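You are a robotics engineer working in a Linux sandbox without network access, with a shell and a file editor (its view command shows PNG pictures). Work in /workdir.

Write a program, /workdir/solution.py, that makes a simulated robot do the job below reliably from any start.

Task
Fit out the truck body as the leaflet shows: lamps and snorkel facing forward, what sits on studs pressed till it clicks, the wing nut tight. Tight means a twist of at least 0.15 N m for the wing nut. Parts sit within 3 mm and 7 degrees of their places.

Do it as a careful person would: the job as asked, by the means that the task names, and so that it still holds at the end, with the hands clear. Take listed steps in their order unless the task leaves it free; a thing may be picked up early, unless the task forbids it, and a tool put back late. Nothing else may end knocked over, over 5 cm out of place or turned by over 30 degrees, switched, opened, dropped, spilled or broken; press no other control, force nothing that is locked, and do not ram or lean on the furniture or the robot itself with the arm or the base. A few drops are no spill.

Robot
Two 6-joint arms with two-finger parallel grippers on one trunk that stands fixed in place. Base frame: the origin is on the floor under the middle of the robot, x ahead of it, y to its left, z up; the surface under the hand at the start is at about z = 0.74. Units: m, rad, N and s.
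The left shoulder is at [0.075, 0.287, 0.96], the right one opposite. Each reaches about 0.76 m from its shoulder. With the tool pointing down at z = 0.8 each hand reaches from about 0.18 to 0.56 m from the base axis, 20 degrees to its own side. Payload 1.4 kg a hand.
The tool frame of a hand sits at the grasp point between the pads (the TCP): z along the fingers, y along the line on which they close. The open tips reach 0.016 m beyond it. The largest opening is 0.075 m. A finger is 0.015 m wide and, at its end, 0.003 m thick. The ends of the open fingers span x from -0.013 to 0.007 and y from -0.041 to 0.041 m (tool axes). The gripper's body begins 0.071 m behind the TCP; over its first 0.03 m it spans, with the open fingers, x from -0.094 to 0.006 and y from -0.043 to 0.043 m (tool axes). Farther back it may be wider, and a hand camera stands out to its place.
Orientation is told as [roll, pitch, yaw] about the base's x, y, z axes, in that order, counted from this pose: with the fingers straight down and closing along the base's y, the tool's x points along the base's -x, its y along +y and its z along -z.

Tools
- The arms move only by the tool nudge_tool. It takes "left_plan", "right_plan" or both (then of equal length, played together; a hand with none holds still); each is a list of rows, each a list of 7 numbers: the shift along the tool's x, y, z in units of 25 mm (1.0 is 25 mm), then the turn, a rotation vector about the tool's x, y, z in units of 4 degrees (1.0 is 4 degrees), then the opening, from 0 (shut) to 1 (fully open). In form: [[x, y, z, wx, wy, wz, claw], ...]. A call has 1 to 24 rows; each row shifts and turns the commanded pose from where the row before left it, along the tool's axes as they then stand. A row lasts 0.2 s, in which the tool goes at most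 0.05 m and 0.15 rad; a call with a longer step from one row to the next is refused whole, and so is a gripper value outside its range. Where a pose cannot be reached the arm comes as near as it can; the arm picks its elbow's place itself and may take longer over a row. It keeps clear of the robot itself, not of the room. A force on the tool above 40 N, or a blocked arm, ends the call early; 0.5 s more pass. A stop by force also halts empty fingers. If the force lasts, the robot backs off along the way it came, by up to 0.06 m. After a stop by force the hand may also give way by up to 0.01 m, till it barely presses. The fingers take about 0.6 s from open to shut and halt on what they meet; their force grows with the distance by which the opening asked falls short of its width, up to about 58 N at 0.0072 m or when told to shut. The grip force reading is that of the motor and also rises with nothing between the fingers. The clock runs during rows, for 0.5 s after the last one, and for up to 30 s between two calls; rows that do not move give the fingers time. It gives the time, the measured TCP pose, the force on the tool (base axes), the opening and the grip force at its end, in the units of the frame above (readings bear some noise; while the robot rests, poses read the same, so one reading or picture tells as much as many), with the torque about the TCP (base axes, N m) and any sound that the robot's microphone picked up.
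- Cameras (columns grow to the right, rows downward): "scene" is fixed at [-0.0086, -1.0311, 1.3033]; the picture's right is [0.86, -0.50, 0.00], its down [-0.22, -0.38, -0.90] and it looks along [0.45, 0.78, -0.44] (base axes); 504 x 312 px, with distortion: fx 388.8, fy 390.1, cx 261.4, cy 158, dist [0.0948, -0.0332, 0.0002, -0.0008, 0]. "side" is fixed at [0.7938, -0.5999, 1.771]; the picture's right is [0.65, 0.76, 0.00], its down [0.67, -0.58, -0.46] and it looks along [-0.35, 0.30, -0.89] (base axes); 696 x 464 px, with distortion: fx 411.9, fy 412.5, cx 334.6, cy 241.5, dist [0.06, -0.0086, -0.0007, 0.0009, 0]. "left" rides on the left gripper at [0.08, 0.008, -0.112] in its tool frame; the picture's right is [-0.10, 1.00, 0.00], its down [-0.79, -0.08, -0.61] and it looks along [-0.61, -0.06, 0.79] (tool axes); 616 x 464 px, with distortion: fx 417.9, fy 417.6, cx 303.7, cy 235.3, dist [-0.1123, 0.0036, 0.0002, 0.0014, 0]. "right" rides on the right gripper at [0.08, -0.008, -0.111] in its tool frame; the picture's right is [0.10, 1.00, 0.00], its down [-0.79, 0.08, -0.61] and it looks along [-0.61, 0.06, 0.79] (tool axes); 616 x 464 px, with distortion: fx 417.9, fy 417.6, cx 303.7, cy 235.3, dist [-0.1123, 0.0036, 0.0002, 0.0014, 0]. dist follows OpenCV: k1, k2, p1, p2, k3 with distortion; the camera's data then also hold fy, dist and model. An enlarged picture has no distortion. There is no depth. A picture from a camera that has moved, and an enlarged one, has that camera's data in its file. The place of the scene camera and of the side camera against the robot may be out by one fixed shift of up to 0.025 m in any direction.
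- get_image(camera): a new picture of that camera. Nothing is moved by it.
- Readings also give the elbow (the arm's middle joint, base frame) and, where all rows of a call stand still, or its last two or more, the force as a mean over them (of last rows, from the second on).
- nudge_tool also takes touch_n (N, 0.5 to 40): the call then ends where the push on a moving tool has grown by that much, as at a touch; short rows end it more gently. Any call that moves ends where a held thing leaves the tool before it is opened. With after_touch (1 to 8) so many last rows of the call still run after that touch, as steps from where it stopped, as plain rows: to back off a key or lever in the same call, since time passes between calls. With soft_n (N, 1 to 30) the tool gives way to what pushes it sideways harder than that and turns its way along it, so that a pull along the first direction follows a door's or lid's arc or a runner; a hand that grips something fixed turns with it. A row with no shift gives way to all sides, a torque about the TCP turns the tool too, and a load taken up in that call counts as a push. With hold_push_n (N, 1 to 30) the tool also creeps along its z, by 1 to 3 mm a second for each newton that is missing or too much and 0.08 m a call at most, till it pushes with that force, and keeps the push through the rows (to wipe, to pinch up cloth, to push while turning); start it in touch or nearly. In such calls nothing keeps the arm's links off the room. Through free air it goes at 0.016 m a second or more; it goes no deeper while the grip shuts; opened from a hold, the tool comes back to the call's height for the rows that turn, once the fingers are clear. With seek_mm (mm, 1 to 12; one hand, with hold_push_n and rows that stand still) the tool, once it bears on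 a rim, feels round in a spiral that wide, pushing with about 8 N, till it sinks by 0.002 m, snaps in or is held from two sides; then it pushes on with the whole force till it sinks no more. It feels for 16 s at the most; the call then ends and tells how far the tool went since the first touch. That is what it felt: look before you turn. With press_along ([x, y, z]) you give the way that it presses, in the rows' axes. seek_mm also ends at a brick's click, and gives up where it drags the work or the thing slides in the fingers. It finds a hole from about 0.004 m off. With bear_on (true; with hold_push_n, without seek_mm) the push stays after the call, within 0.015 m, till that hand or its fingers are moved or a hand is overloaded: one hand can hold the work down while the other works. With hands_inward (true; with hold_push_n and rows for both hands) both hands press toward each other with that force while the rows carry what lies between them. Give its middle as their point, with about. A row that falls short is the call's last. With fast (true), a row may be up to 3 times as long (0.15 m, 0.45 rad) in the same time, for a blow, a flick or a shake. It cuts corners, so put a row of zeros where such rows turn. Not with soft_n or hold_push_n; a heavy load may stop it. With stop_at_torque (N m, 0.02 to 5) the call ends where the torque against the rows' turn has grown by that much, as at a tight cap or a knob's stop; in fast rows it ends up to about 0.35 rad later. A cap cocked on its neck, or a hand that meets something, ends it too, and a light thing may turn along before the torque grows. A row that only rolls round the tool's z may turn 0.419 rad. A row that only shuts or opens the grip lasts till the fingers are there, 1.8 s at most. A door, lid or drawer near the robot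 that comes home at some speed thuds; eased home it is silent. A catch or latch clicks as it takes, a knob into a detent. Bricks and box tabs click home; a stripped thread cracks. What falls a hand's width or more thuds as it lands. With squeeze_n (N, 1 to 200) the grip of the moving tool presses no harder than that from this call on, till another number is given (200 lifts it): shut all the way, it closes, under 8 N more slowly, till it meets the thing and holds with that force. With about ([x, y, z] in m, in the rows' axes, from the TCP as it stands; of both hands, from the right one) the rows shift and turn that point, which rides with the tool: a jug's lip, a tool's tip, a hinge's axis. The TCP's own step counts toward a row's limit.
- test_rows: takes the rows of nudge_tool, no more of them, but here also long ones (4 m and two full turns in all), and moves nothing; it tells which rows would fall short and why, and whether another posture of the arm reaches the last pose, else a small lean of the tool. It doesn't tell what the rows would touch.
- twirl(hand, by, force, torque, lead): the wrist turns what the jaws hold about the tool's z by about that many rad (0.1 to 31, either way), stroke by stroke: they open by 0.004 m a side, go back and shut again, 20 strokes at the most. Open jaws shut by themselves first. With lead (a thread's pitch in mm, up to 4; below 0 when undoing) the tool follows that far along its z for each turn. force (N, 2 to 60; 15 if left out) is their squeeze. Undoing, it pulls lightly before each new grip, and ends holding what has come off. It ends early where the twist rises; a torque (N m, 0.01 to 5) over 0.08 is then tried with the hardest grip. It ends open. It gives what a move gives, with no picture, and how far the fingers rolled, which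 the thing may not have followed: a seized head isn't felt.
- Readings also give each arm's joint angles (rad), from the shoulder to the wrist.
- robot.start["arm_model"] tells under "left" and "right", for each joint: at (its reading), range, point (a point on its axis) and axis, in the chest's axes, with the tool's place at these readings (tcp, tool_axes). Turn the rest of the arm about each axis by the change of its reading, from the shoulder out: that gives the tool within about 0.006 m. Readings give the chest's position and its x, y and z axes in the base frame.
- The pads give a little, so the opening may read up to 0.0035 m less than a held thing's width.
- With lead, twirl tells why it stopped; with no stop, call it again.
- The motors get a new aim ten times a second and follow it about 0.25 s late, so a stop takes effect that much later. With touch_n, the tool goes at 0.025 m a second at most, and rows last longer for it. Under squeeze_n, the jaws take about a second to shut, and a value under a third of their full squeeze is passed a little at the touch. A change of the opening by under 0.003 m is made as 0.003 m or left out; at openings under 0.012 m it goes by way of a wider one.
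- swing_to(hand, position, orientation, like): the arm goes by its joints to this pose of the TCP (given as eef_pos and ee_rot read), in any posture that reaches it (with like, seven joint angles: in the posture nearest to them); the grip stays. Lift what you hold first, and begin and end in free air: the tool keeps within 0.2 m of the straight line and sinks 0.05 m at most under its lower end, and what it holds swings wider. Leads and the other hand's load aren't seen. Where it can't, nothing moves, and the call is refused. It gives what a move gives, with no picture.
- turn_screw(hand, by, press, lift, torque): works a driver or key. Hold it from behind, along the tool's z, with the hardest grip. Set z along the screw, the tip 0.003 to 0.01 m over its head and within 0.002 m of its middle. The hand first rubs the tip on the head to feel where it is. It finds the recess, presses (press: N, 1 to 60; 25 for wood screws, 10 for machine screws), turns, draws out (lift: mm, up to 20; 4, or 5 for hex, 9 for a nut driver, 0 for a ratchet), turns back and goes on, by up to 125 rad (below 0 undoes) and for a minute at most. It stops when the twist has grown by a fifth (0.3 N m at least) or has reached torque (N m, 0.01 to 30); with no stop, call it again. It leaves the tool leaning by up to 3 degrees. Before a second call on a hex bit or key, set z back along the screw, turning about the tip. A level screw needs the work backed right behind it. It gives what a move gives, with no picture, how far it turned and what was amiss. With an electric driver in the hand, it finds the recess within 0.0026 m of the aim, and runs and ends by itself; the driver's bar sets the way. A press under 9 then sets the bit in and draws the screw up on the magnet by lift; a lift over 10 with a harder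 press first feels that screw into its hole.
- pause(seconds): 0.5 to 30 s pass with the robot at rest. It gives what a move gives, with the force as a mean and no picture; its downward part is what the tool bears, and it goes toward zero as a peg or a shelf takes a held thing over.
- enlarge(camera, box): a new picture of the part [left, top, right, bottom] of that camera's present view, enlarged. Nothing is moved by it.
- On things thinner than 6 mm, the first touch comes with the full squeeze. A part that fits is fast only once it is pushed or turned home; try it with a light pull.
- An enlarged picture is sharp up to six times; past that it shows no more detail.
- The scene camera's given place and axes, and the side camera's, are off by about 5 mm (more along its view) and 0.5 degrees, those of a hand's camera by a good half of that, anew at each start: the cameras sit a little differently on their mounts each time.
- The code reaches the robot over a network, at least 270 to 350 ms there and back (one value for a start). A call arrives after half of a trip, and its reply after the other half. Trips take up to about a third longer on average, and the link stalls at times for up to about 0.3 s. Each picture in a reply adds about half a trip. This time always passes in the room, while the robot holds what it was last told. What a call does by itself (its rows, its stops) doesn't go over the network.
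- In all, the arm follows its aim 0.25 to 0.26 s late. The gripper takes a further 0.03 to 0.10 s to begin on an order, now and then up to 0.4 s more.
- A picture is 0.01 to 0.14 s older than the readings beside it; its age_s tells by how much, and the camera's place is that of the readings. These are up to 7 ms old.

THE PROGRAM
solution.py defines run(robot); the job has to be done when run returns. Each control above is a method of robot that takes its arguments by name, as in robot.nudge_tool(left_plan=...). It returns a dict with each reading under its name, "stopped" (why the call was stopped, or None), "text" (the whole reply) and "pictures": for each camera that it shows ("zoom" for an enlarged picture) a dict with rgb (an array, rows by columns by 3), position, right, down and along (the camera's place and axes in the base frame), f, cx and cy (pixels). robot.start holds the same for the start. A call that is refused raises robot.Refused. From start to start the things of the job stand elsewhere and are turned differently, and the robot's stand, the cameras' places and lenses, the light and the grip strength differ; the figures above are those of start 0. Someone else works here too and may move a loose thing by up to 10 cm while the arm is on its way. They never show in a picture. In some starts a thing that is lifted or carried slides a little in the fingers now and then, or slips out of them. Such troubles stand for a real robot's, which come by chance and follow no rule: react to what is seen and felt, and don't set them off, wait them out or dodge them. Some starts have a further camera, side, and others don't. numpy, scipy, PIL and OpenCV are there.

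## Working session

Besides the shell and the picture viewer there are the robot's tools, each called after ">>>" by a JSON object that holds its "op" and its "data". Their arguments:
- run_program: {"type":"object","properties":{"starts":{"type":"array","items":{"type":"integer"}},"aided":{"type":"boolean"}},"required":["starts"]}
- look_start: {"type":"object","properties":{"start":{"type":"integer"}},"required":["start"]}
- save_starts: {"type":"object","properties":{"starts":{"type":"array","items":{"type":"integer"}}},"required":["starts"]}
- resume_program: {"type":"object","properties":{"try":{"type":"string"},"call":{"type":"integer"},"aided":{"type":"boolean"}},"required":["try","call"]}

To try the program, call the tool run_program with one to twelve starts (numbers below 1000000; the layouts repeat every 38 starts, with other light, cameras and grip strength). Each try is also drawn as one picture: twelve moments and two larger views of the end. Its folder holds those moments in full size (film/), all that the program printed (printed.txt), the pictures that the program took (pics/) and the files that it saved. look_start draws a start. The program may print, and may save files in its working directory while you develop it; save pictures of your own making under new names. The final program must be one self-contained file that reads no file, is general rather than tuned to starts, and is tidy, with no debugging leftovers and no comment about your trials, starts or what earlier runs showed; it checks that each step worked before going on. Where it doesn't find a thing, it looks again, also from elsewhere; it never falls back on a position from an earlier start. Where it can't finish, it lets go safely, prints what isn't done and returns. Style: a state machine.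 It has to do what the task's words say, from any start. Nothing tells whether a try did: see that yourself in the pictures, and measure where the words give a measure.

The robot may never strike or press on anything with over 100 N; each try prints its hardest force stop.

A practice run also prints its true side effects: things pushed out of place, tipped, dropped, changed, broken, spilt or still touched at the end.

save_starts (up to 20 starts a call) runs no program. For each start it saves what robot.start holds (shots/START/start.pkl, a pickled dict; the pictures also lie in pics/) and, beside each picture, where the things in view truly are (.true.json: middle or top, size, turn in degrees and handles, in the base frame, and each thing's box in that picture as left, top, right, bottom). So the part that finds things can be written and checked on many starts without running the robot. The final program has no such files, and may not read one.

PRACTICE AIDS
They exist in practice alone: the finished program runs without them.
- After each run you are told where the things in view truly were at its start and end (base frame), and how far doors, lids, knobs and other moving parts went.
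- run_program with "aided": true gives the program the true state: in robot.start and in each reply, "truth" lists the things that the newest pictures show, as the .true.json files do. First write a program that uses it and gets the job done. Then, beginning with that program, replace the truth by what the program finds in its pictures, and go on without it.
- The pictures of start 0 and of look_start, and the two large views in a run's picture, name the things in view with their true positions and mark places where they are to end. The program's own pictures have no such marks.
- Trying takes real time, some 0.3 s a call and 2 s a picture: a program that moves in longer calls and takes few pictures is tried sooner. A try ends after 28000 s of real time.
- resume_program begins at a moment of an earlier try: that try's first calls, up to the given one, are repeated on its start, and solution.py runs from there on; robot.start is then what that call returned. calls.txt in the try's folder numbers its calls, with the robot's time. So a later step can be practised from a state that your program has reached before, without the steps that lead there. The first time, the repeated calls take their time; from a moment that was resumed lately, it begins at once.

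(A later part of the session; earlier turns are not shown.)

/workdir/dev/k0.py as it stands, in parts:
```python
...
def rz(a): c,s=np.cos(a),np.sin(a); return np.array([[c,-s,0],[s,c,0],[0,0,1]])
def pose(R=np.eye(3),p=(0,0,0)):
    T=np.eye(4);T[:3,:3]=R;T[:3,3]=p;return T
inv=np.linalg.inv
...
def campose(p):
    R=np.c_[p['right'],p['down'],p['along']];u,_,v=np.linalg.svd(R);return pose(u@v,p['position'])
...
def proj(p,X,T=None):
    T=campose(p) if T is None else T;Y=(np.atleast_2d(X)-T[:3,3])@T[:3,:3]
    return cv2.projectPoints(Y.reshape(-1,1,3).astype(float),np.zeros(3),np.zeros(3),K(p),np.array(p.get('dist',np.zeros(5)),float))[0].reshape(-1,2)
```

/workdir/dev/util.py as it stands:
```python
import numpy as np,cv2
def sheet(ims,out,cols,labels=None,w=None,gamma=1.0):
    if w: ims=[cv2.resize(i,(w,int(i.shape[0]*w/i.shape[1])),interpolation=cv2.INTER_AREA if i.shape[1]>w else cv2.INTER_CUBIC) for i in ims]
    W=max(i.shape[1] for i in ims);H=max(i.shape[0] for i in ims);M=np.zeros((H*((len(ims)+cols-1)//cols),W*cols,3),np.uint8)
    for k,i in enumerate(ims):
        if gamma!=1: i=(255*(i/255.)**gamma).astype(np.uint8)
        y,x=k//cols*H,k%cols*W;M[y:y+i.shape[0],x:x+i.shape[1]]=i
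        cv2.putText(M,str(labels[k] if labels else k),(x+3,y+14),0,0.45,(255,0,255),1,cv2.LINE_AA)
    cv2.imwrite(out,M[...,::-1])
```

View /workdir/tmp/a.png

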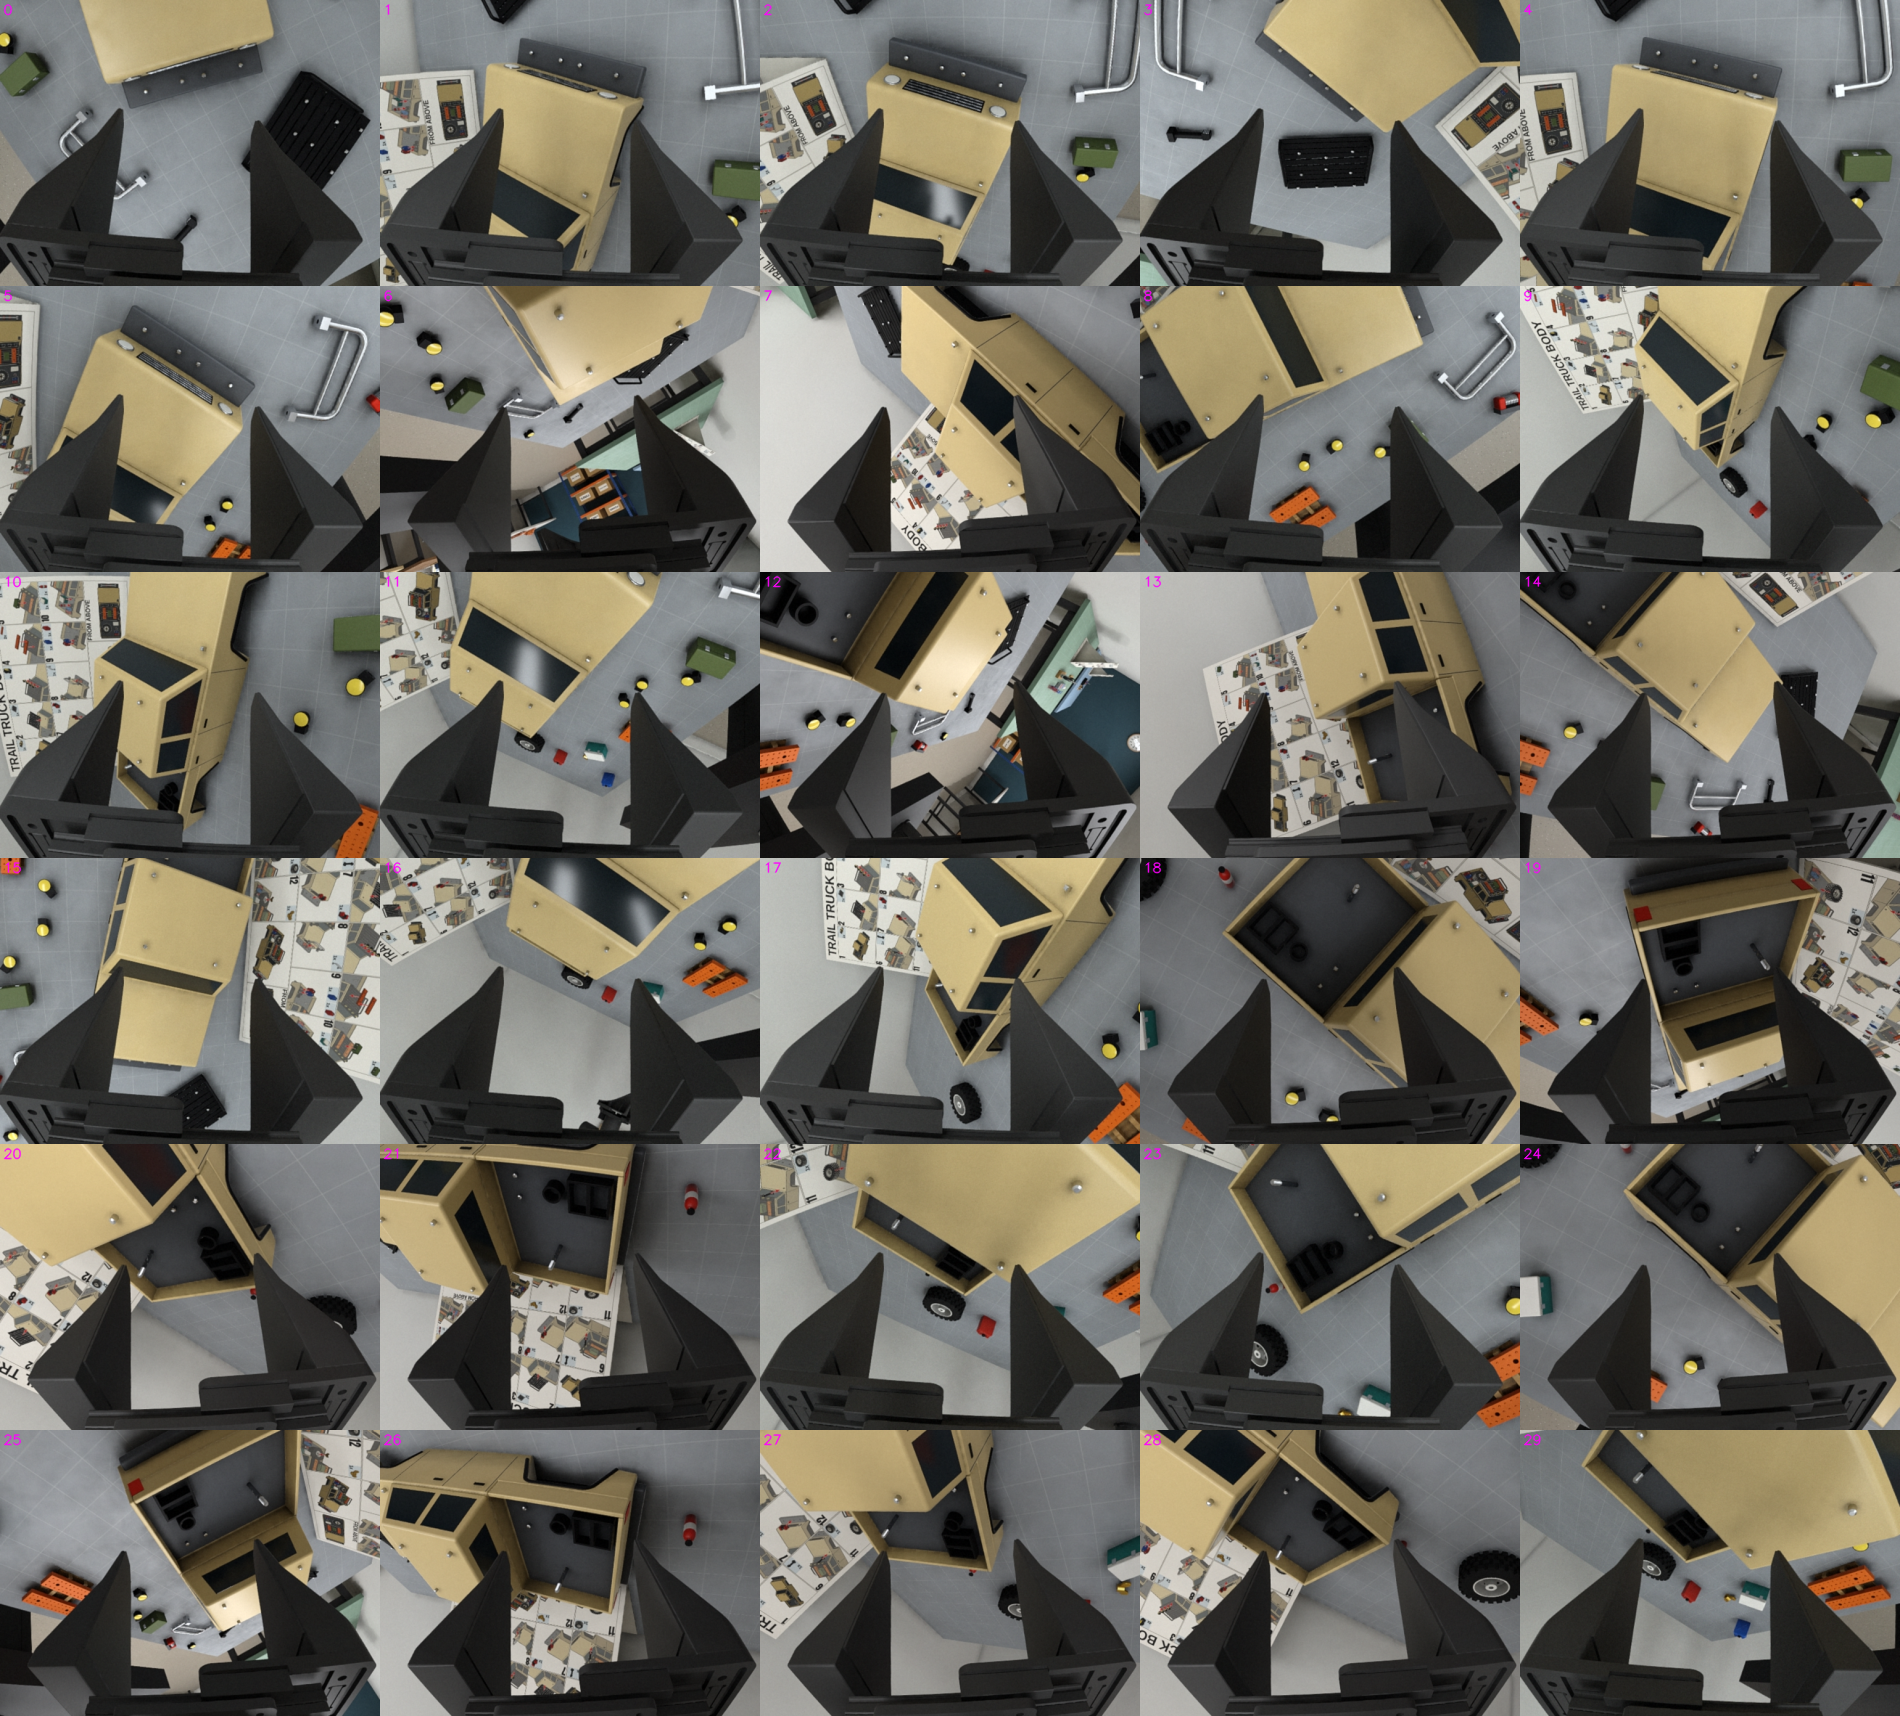

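```bash
cd /workdir; python3 - <<'E'
import sys,pickle;sys.path.insert(0,'/workdir/dev')
from util import *
L=pickle.load(open('/workdir/survey0.pkl','rb'))['log']
I=[30,32,38,40,42,44,46,47,49,50,53,58,60,62,63,65,66,67,69,70,71,73,74,76,78,79,80,81,26,28]
sheet([L[i]['zoom']['rgb'] for i in I],'/workdir/tmp/a.png',5,I,w=390,gamma=0.7)
E
```

```text
(no output)
```

View /workdir/tmp/a.png

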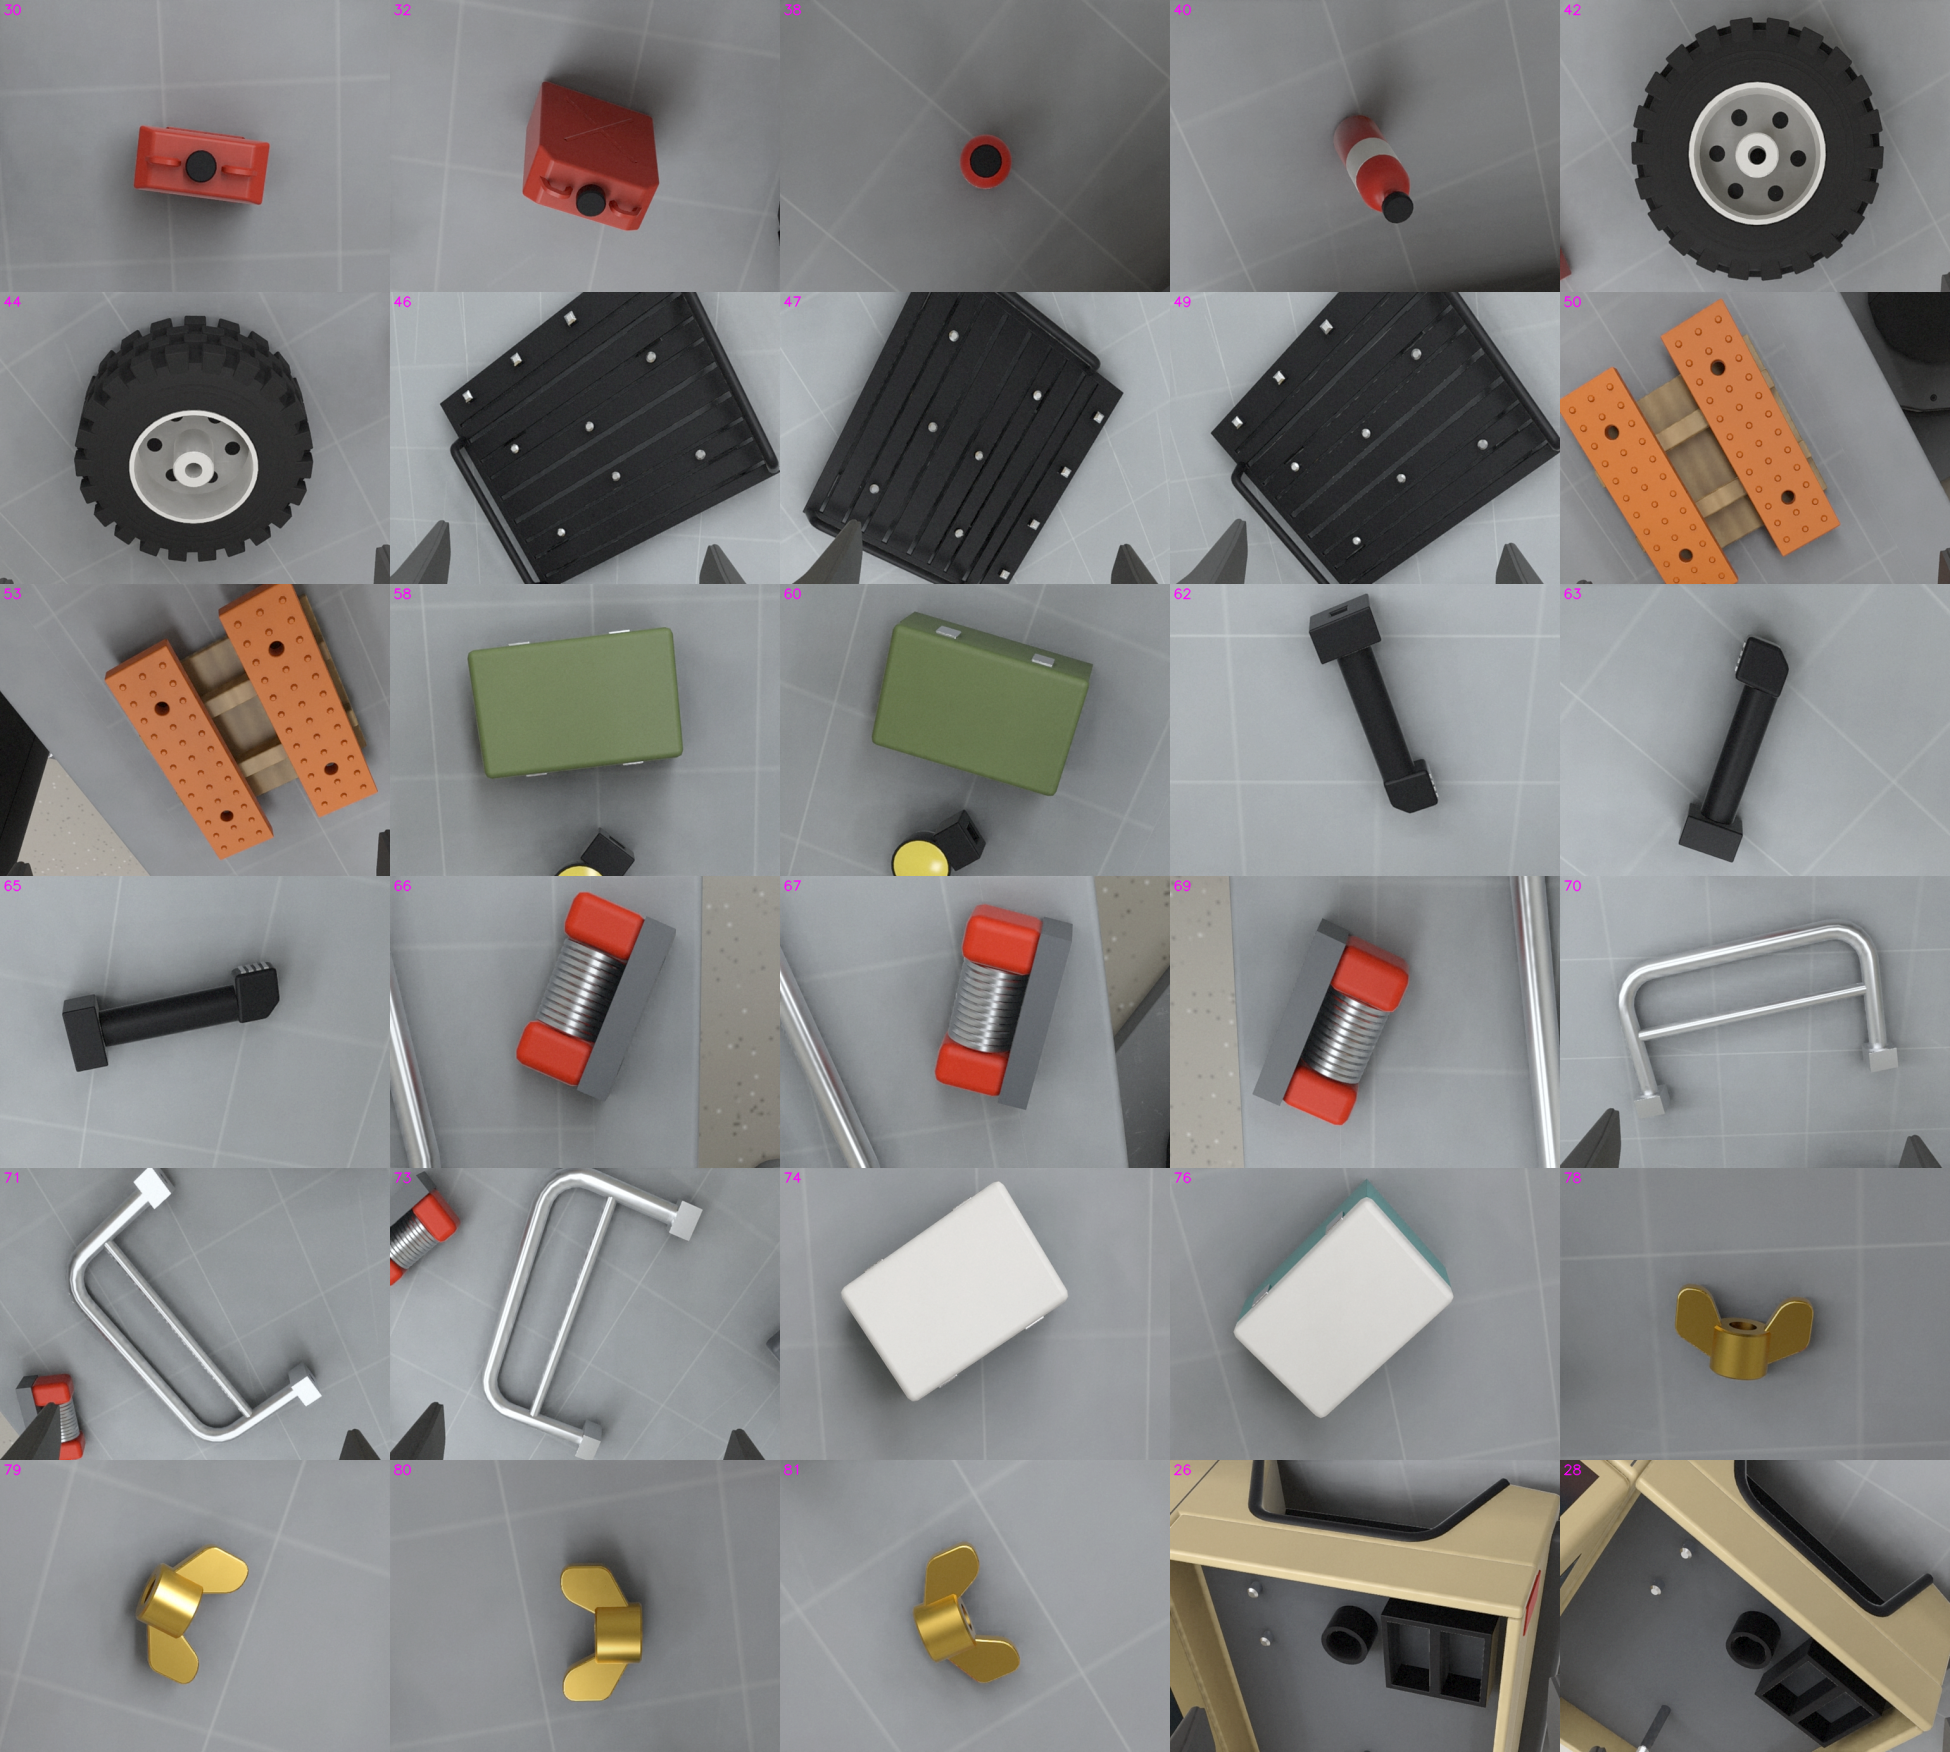

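```bash
cd /workdir; cat > dev/survey2.py <<'E'
import pickle,json
def run(robot):
    s=robot.start; log=[]
    park={'left':[0.12,0.62,1.1],'right':[0.12,-0.62,1.1]}
    for h in park:
        try: robot.swing_to(hand=h,position=[0.2,0.3 if h=='left' else -0.3,1.3],orientation=[0,-1.3,0])
        except robot.Refused as e: print(e)
    things=[(t['name'],np.array(t['centre']),max(t['size'])) for t in s['truth'] if t['name']!='truck body']
    tr=[t for t in s['truth'] if t['name']=='truck body'][0];TT=pose(rz(np.radians(tr['yaw'])),[*tr['centre'][:2],0.74])
    things+=[('truck_'+n,(TT@[*X,1])[:3],sz) for n,X,sz in[('all',[0,0,.07],.5),('front',[.2,0,.05],.2),('cab',[0,0,.12],.22),('bed',[-.16,0,.06],.2)]]
    for c in('scene','side'):
        g=robot.get_image(camera=c);p=g['pictures'][c];H,W=p['rgb'].shape[:2]
        log.append(dict(name='full',cam=c,pic=p,truth=g.get('truth')))
        for n,X,sz in things:
            u=proj(p,X)[0];d=np.linalg.norm(X-p['position']);w=max(W/12,(sz+0.05)/d*p['f']/2*1.2)
            try: z=robot.enlarge(camera=c,box=[max(0,u[0]-w),max(0,u[1]-w*H/W),min(W,u[0]+w),min(H,u[1]+w*H/W)])['pictures']['zoom']
            except robot.Refused: continue
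            log.append(dict(name=n,cam=c,zoom=z,X=X))
    pickle.dump(dict(log=log,truth=s['truth']),open('survey.pkl','wb'))
E
(cat dev/k0.py dev/survey2.py) > solution.py
```

```text
(no output)
```

>>> {"op": "run_program", "data": {"starts": [1,21,13], "aided": true}}

```text
start 1: the program ran to its end; ended at 25 s after 42 calls; force stops 0; side effects: none; picture: runs/007_start1/film.png
truly, at the start (base frame, m): truck body middle [0.472, -0.151, 0.818], turned -90.0 degrees; fuel can middle [0.324, 0.242, 0.763], turned -131.0 degrees; water can middle [0.408, 0.23, 0.763], turned 130.0 degrees; model extinguisher middle [0.369, 0.149, 0.763], turned -48.0 degrees; spare tyre middle [0.625, 0.171, 0.757], turned -67.0 degrees; roof rack middle [0.511, -0.575, 0.756], turned 11.0 degrees; spot lamp middle [0.318, 0.11, 0.747], turned 116.0 degrees; spot lamp middle [0.616, -0.206, 0.747], turned 33.0 degrees; spot lamp middle [0.28, -0.46, 0.747], turned 161.0 degrees; spot lamp middle [0.391, -0.473, 0.747], turned -79.0 degrees; recovery board middle [0.271, -0.077, 0.756], turned -58.0 degrees; recovery board middle [0.314, -0.05, 0.756], turned -58.0 degrees; cargo case middle [0.279, -0.369, 0.754], turned -160.0 degrees; snorkel middle [0.335, -0.338, 0.748], turned 147.0 degrees; winch middle [0.309, -0.636, 0.751], turned -117.0 degrees; bull bar middle [0.303, -0.548, 0.778], turned -90.0 degrees
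truly, at the end (base frame, m): truck body middle [0.472, -0.151, 0.818], turned -90.0 degrees; fuel can middle [0.324, 0.242, 0.763], turned -131.0 degrees; water can middle [0.408, 0.23, 0.763], turned 130.0 degrees; model extinguisher middle [0.369, 0.149, 0.763], turned -48.0 degrees; spare tyre middle [0.625, 0.171, 0.757], turned -67.0 degrees; roof rack middle [0.511, -0.575, 0.756], turned 11.0 degrees; spot lamp middle [0.318, 0.11, 0.747], turned 116.0 degrees; spot lamp middle [0.616, -0.206, 0.747], turned 33.0 degrees; spot lamp middle [0.28, -0.46, 0.747], turned 161.0 degrees; spot lamp middle [0.391, -0.473, 0.747], turned -79.0 degrees; recovery board middle [0.271, -0.077, 0.756], turned -58.0 degrees; recovery board middle [0.314, -0.05, 0.756], turned -58.0 degrees; cargo case middle [0.279, -0.369, 0.754], turned -160.0 degrees; snorkel middle [0.335, -0.338, 0.748], turned 147.0 degrees; winch middle [0.309, -0.636, 0.751], turned -117.0 degrees; bull bar middle [0.303, -0.548, 0.778], turned -90.0 degrees

start 21: the program ran to its end; ended at 21 s after 42 calls; force stops 0; side effects: none; picture: runs/007_start21/film.png
truly, at the start (base frame, m): truck body middle [0.624, -0.024, 0.818], turned 85.0 degrees; fuel can middle [0.426, 0.128, 0.763], turned 46.0 degrees; water can middle [0.317, 0.291, 0.763], turned -44.0 degrees; model extinguisher middle [0.332, 0.044, 0.763], turned -78.0 degrees; spare tyre middle [0.507, 0.419, 0.757], turned 140.0 degrees; roof rack middle [0.549, -0.524, 0.756], turned 60.0 degrees; spot lamp middle [0.292, -0.065, 0.747], turned -159.0 degrees; spot lamp middle [0.455, -0.339, 0.747], turned 104.0 degrees; spot lamp middle [0.468, -0.133, 0.747], turned -100.0 degrees; spot lamp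 middle [0.399, -0.405, 0.747], turned -162.0 degrees; recovery board middle [0.407, 0.017, 0.756], turned -111.0 degrees; recovery board middle [0.454, -0.001, 0.756], turned -111.0 degrees; cargo case middle [0.322, 0.173, 0.754], turned -146.0 degrees; snorkel middle [0.417, -0.26, 0.748], turned -130.0 degrees; winch middle [0.33, -0.146, 0.751], turned -163.0 degrees; bull bar middle [0.29, -0.35, 0.748], turned -160.0 degrees
truly, at the end (base frame, m): truck body middle [0.624, -0.024, 0.818], turned 85.0 degrees; fuel can middle [0.426, 0.128, 0.763], turned 46.0 degrees; water can middle [0.317, 0.291, 0.763], turned -44.0 degrees; model extinguisher middle [0.332, 0.044, 0.763], turned -78.0 degrees; spare tyre middle [0.507, 0.419, 0.757], turned 140.0 degrees; roof rack middle [0.549, -0.524, 0.756], turned 60.0 degrees; spot lamp middle [0.292, -0.065, 0.747], turned -159.0 degrees; spot lamp middle [0.455, -0.339, 0.747], turned 104.0 degrees; spot lamp middle [0.468, -0.133, 0.747], turned -100.0 degrees; spot lamp middle [0.399, -0.405, 0.747], turned -162.0 degrees; recovery board middle [0.407, 0.017, 0.756], turned -111.0 degrees; recovery board middle [0.454, -0.001, 0.756], turned -111.0 degrees; cargo case middle [0.322, 0.173, 0.754], turned -146.0 degrees; snorkel middle [0.417, -0.26, 0.748], turned -130.0 degrees; winch middle [0.33, -0.146, 0.751], turned -163.0 degrees; bull bar middle [0.29, -0.35, 0.748], turned -160.0 degrees

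start 13: the program ran to its end; ended at 24 s after 42 calls; force stops 0; side effects: none; picture: runs/007_start13/film.png
truly, at the start (base frame, m): truck body middle [0.439, -0.143, 0.818], turned -90.0 degrees; fuel can middle [0.309, 0.079, 0.763], turned -110.0 degrees; water can middle [0.453, 0.171, 0.763], turned -98.0 degrees; model extinguisher middle [0.295, -0.233, 0.763], turned -63.0 degrees; spare tyre middle [0.416, 0.275, 0.757], turned -160.0 degrees; roof rack middle [0.637, -0.456, 0.756], turned 14.0 degrees; spot lamp middle [0.27, -0.162, 0.747], turned -56.0 degrees; spot lamp middle [0.39, -0.419, 0.747], turned -143.0 degrees; spot lamp middle [0.334, -0.441, 0.747], turned -23.0 degrees; spot lamp middle [0.26, -0.442, 0.747], turned -118.0 degrees; recovery board middle [0.226, -0.038, 0.756], turned -86.0 degrees; recovery board middle [0.276, -0.035, 0.756], turned -86.0 degrees; cargo case middle [0.224, -0.238, 0.754], turned 142.0 degrees; snorkel middle [0.24, -0.387, 0.748], turned -96.0 degrees; winch middle [0.208, -0.482, 0.751], turned -166.0 degrees; bull bar middle [0.477, -0.569, 0.748], turned 1.0 degrees
truly, at the end (base frame, m): truck body middle [0.439, -0.143, 0.818], turned -90.0 degrees; fuel can middle [0.309, 0.079, 0.763], turned -110.0 degrees; water can middle [0.453, 0.171, 0.763], turned -98.0 degrees; model extinguisher middle [0.295, -0.233, 0.763], turned -63.0 degrees; spare tyre middle [0.416, 0.275, 0.757], turned -160.0 degrees; roof rack middle [0.637, -0.456, 0.756], turned 14.0 degrees; spot lamp middle [0.27, -0.162, 0.747], turned -56.0 degrees; spot lamp middle [0.39, -0.419, 0.747], turned -143.0 degrees; spot lamp middle [0.334, -0.441, 0.747], turned -23.0 degrees; spot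 lamp middle [0.26, -0.442, 0.747], turned -118.0 degrees; recovery board middle [0.226, -0.038, 0.756], turned -86.0 degrees; recovery board middle [0.276, -0.035, 0.756], turned -86.0 degrees; cargo case middle [0.224, -0.238, 0.754], turned 142.0 degrees; snorkel middle [0.24, -0.387, 0.748], turned -96.0 degrees; winch middle [0.208, -0.482, 0.751], turned -166.0 degrees; bull bar middle [0.477, -0.569, 0.748], turned 1.0 degrees
```

```bash
cd /workdir; ls runs; for i in 1 21 13; do cp runs/*_start$i/survey.pkl fixed$i.pkl; done; python3 - <<'E'
import sys,pickle;sys.path.insert(0,'/workdir/dev')
from util import *
ims=[];lab=[]
for s in(1,21,13):
  L=pickle.load(open(f'/workdir/fixed{s}.pkl','rb'))['log']
  for i,l in enumerate(L):
    if l['name'] in('truck_all',): ims.append(l['zoom']['rgb']);lab.append(f'{s}:{i}')
sheet(ims,'/workdir/tmp/a.png',3,lab,gamma=0.8)
E
```

```text
003_start0
004_start5
005_start0
006_start0
007_start1
007_start13
007_start21
```

View /workdir/tmp/a.png

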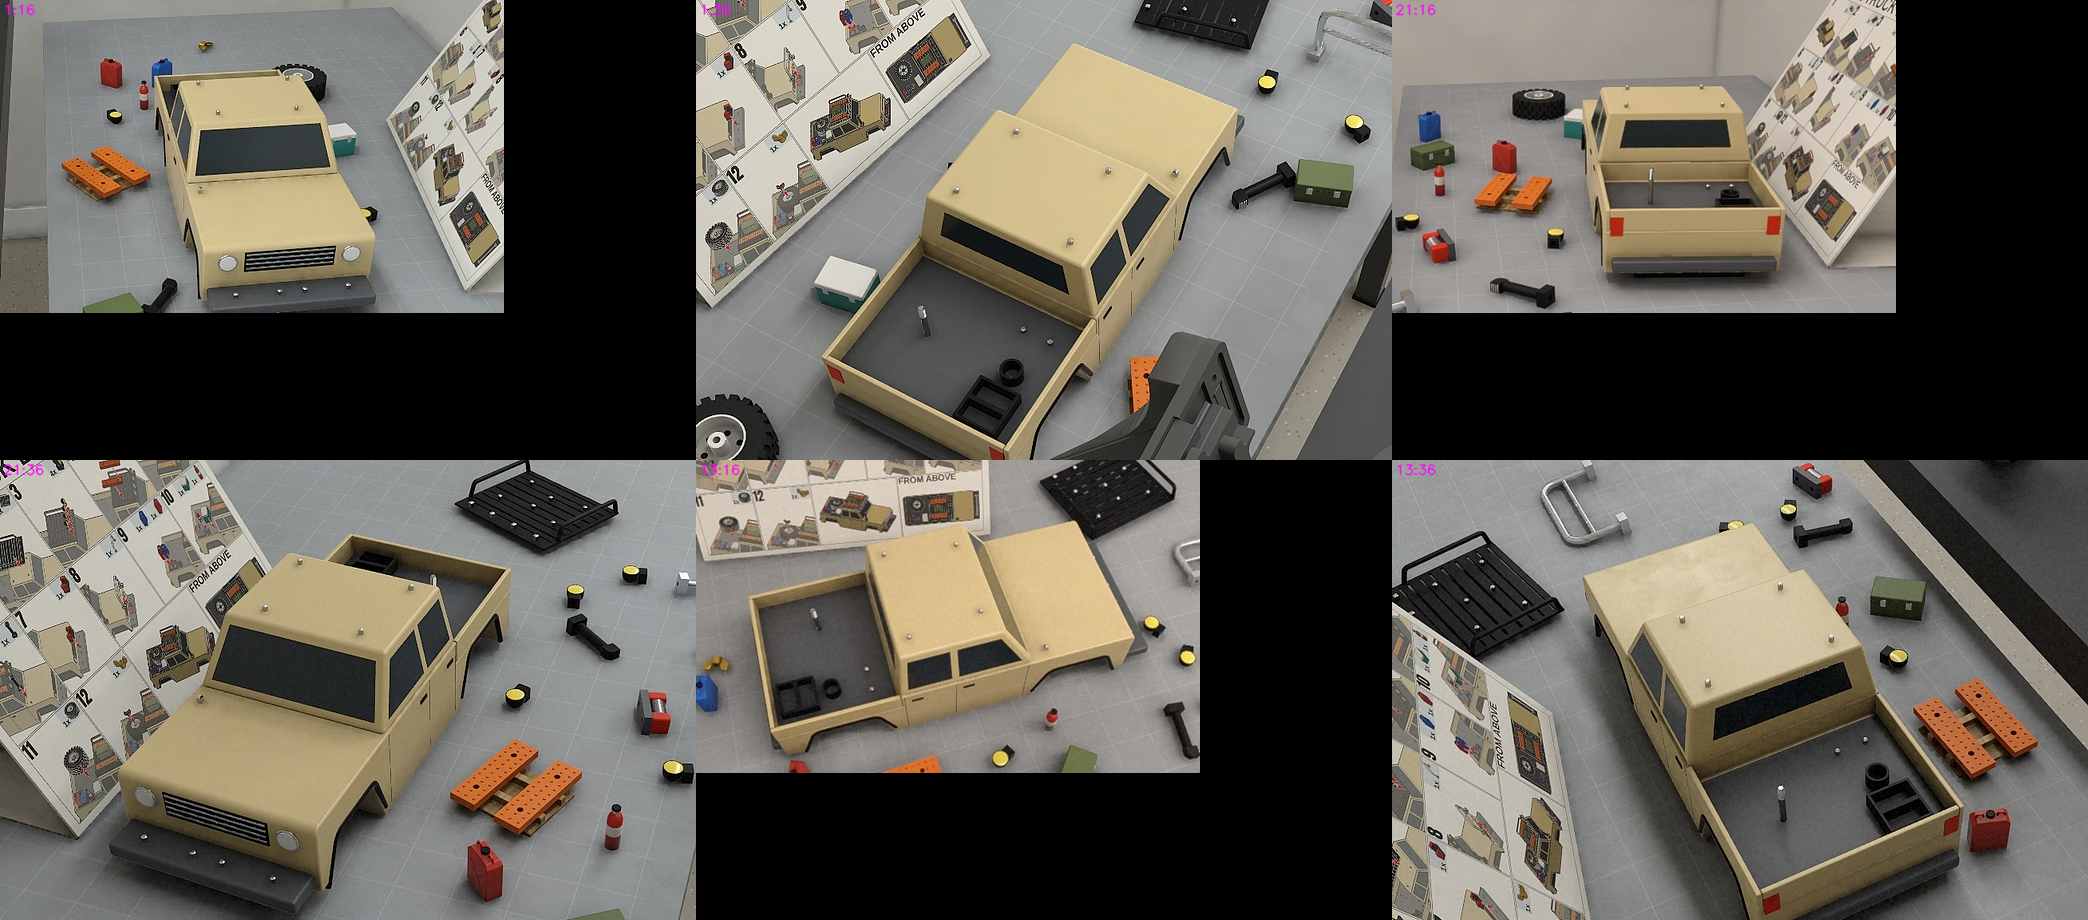

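```bash
cd /workdir; cat > dev/fixedcal.py <<'E'
import sys,pickle;sys.path.insert(0,'/workdir/dev')
from k0 import *
from util import *
from scipy.optimize import least_squares
def load(s):
    D=pickle.load(open(f'/workdir/fixed{s}.pkl','rb'));L=D['log']
    for c in('scene','side'):
        full=[l for l in L if l['name']=='full' and l['cam']==c][0];p=full['pic'];C=campose(p)
        import json
        th=[t for t in json.load(open(f'/workdir/shots/{s}/pics/000_{c}.true.json'))['things'] if 'box' in t and max(t['size'])<0.11]
        X=np.array([t['centre'] for t in th]);U=np.array([[(t['box'][0]+t['box'][2])/2,(t['box'][1]+t['box'][3])/2] for t in th])
        G=lambda x:pose(Rot.from_rotvec(x[3:]).as_matrix()@C[:3,:3],C[:3,3]+x[:3])
        r=least_squares(lambda x:np.r_[(proj(p,X,G(x))-U).ravel()/0.5,x[:3]/0.015,x[3:]/0.006],np.zeros(6),loss='cauchy')
        for l in L:
            if l['cam']==c:
                q=l.get('zoom',l.get('pic'));l['C']=G(r.x)@inv(C)@campose(q);l['p']=q
        D[c]=(r.x,np.median(abs(r.fun)))
    return D
if __name__=='__main__':
    ims=[];lab=[]
    for s in(1,21,13):
        D=load(s);print(s,np.round(D['scene'][0],4),D['scene'][1],np.round(D['side'][0],4),D['side'][1])
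        for i,l in enumerate(D['log']):
            if l['name'] not in('full','truck_all','truck_front','truck_bed','truck_cab'):
                t=[t for t in D['truth'] if np.allclose(t['centre'],l['X'])][0]
                u=proj(l['p'],l['X'],l['C'])[0];w=int(max(t['size'])*0.62*l['p']['f']/np.linalg.norm(l['X']-l['C'][:3,3]))+6
                ims.append((l['name'],f'{s}:{i}',cv2.resize(cv2.getRectSubPix(l['p']['rgb'],(2*w,2*w),tuple(u)),(250,250),interpolation=cv2.INTER_CUBIC)))
    sel=[]
    for n in['spot lamp','snorkel','winch','bull bar','roof rack','fuel can','model extinguisher','recovery board']:
        c=[i for i in ims if i[0]==n]
        sel+=(c[::4] if n=='spot lamp' else c[::2] if n=='recovery board' else c)[:6]
    sheet([i[2] for i in sel],'/workdir/tmp/a.png',8,[i[1] for i in sel],gamma=0.6)
E
python3 dev/fixedcal.py
```

```text
1 [0.0117 0.0057 0.0001 0.0015 0.004  0.0017] 0.5021689826712077 [ 0.0103  0.0097 -0.0064 -0.0049  0.0025 -0.0003] 0.5557571995633984
21 [-0.0157 -0.0116 -0.0048  0.0055 -0.0018  0.0105] 0.5545613608425413 [-0.0095 -0.0026  0.0009  0.0041  0.0163  0.0039] 0.6270778962481525
13 [ 0.0203 -0.0045 -0.0204 -0.0021 -0.     -0.0007] 0.4636995126794261 [ 0.0134 -0.0064 -0.0123 -0.0029  0.0009 -0.0063] 0.49040024334648263
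```

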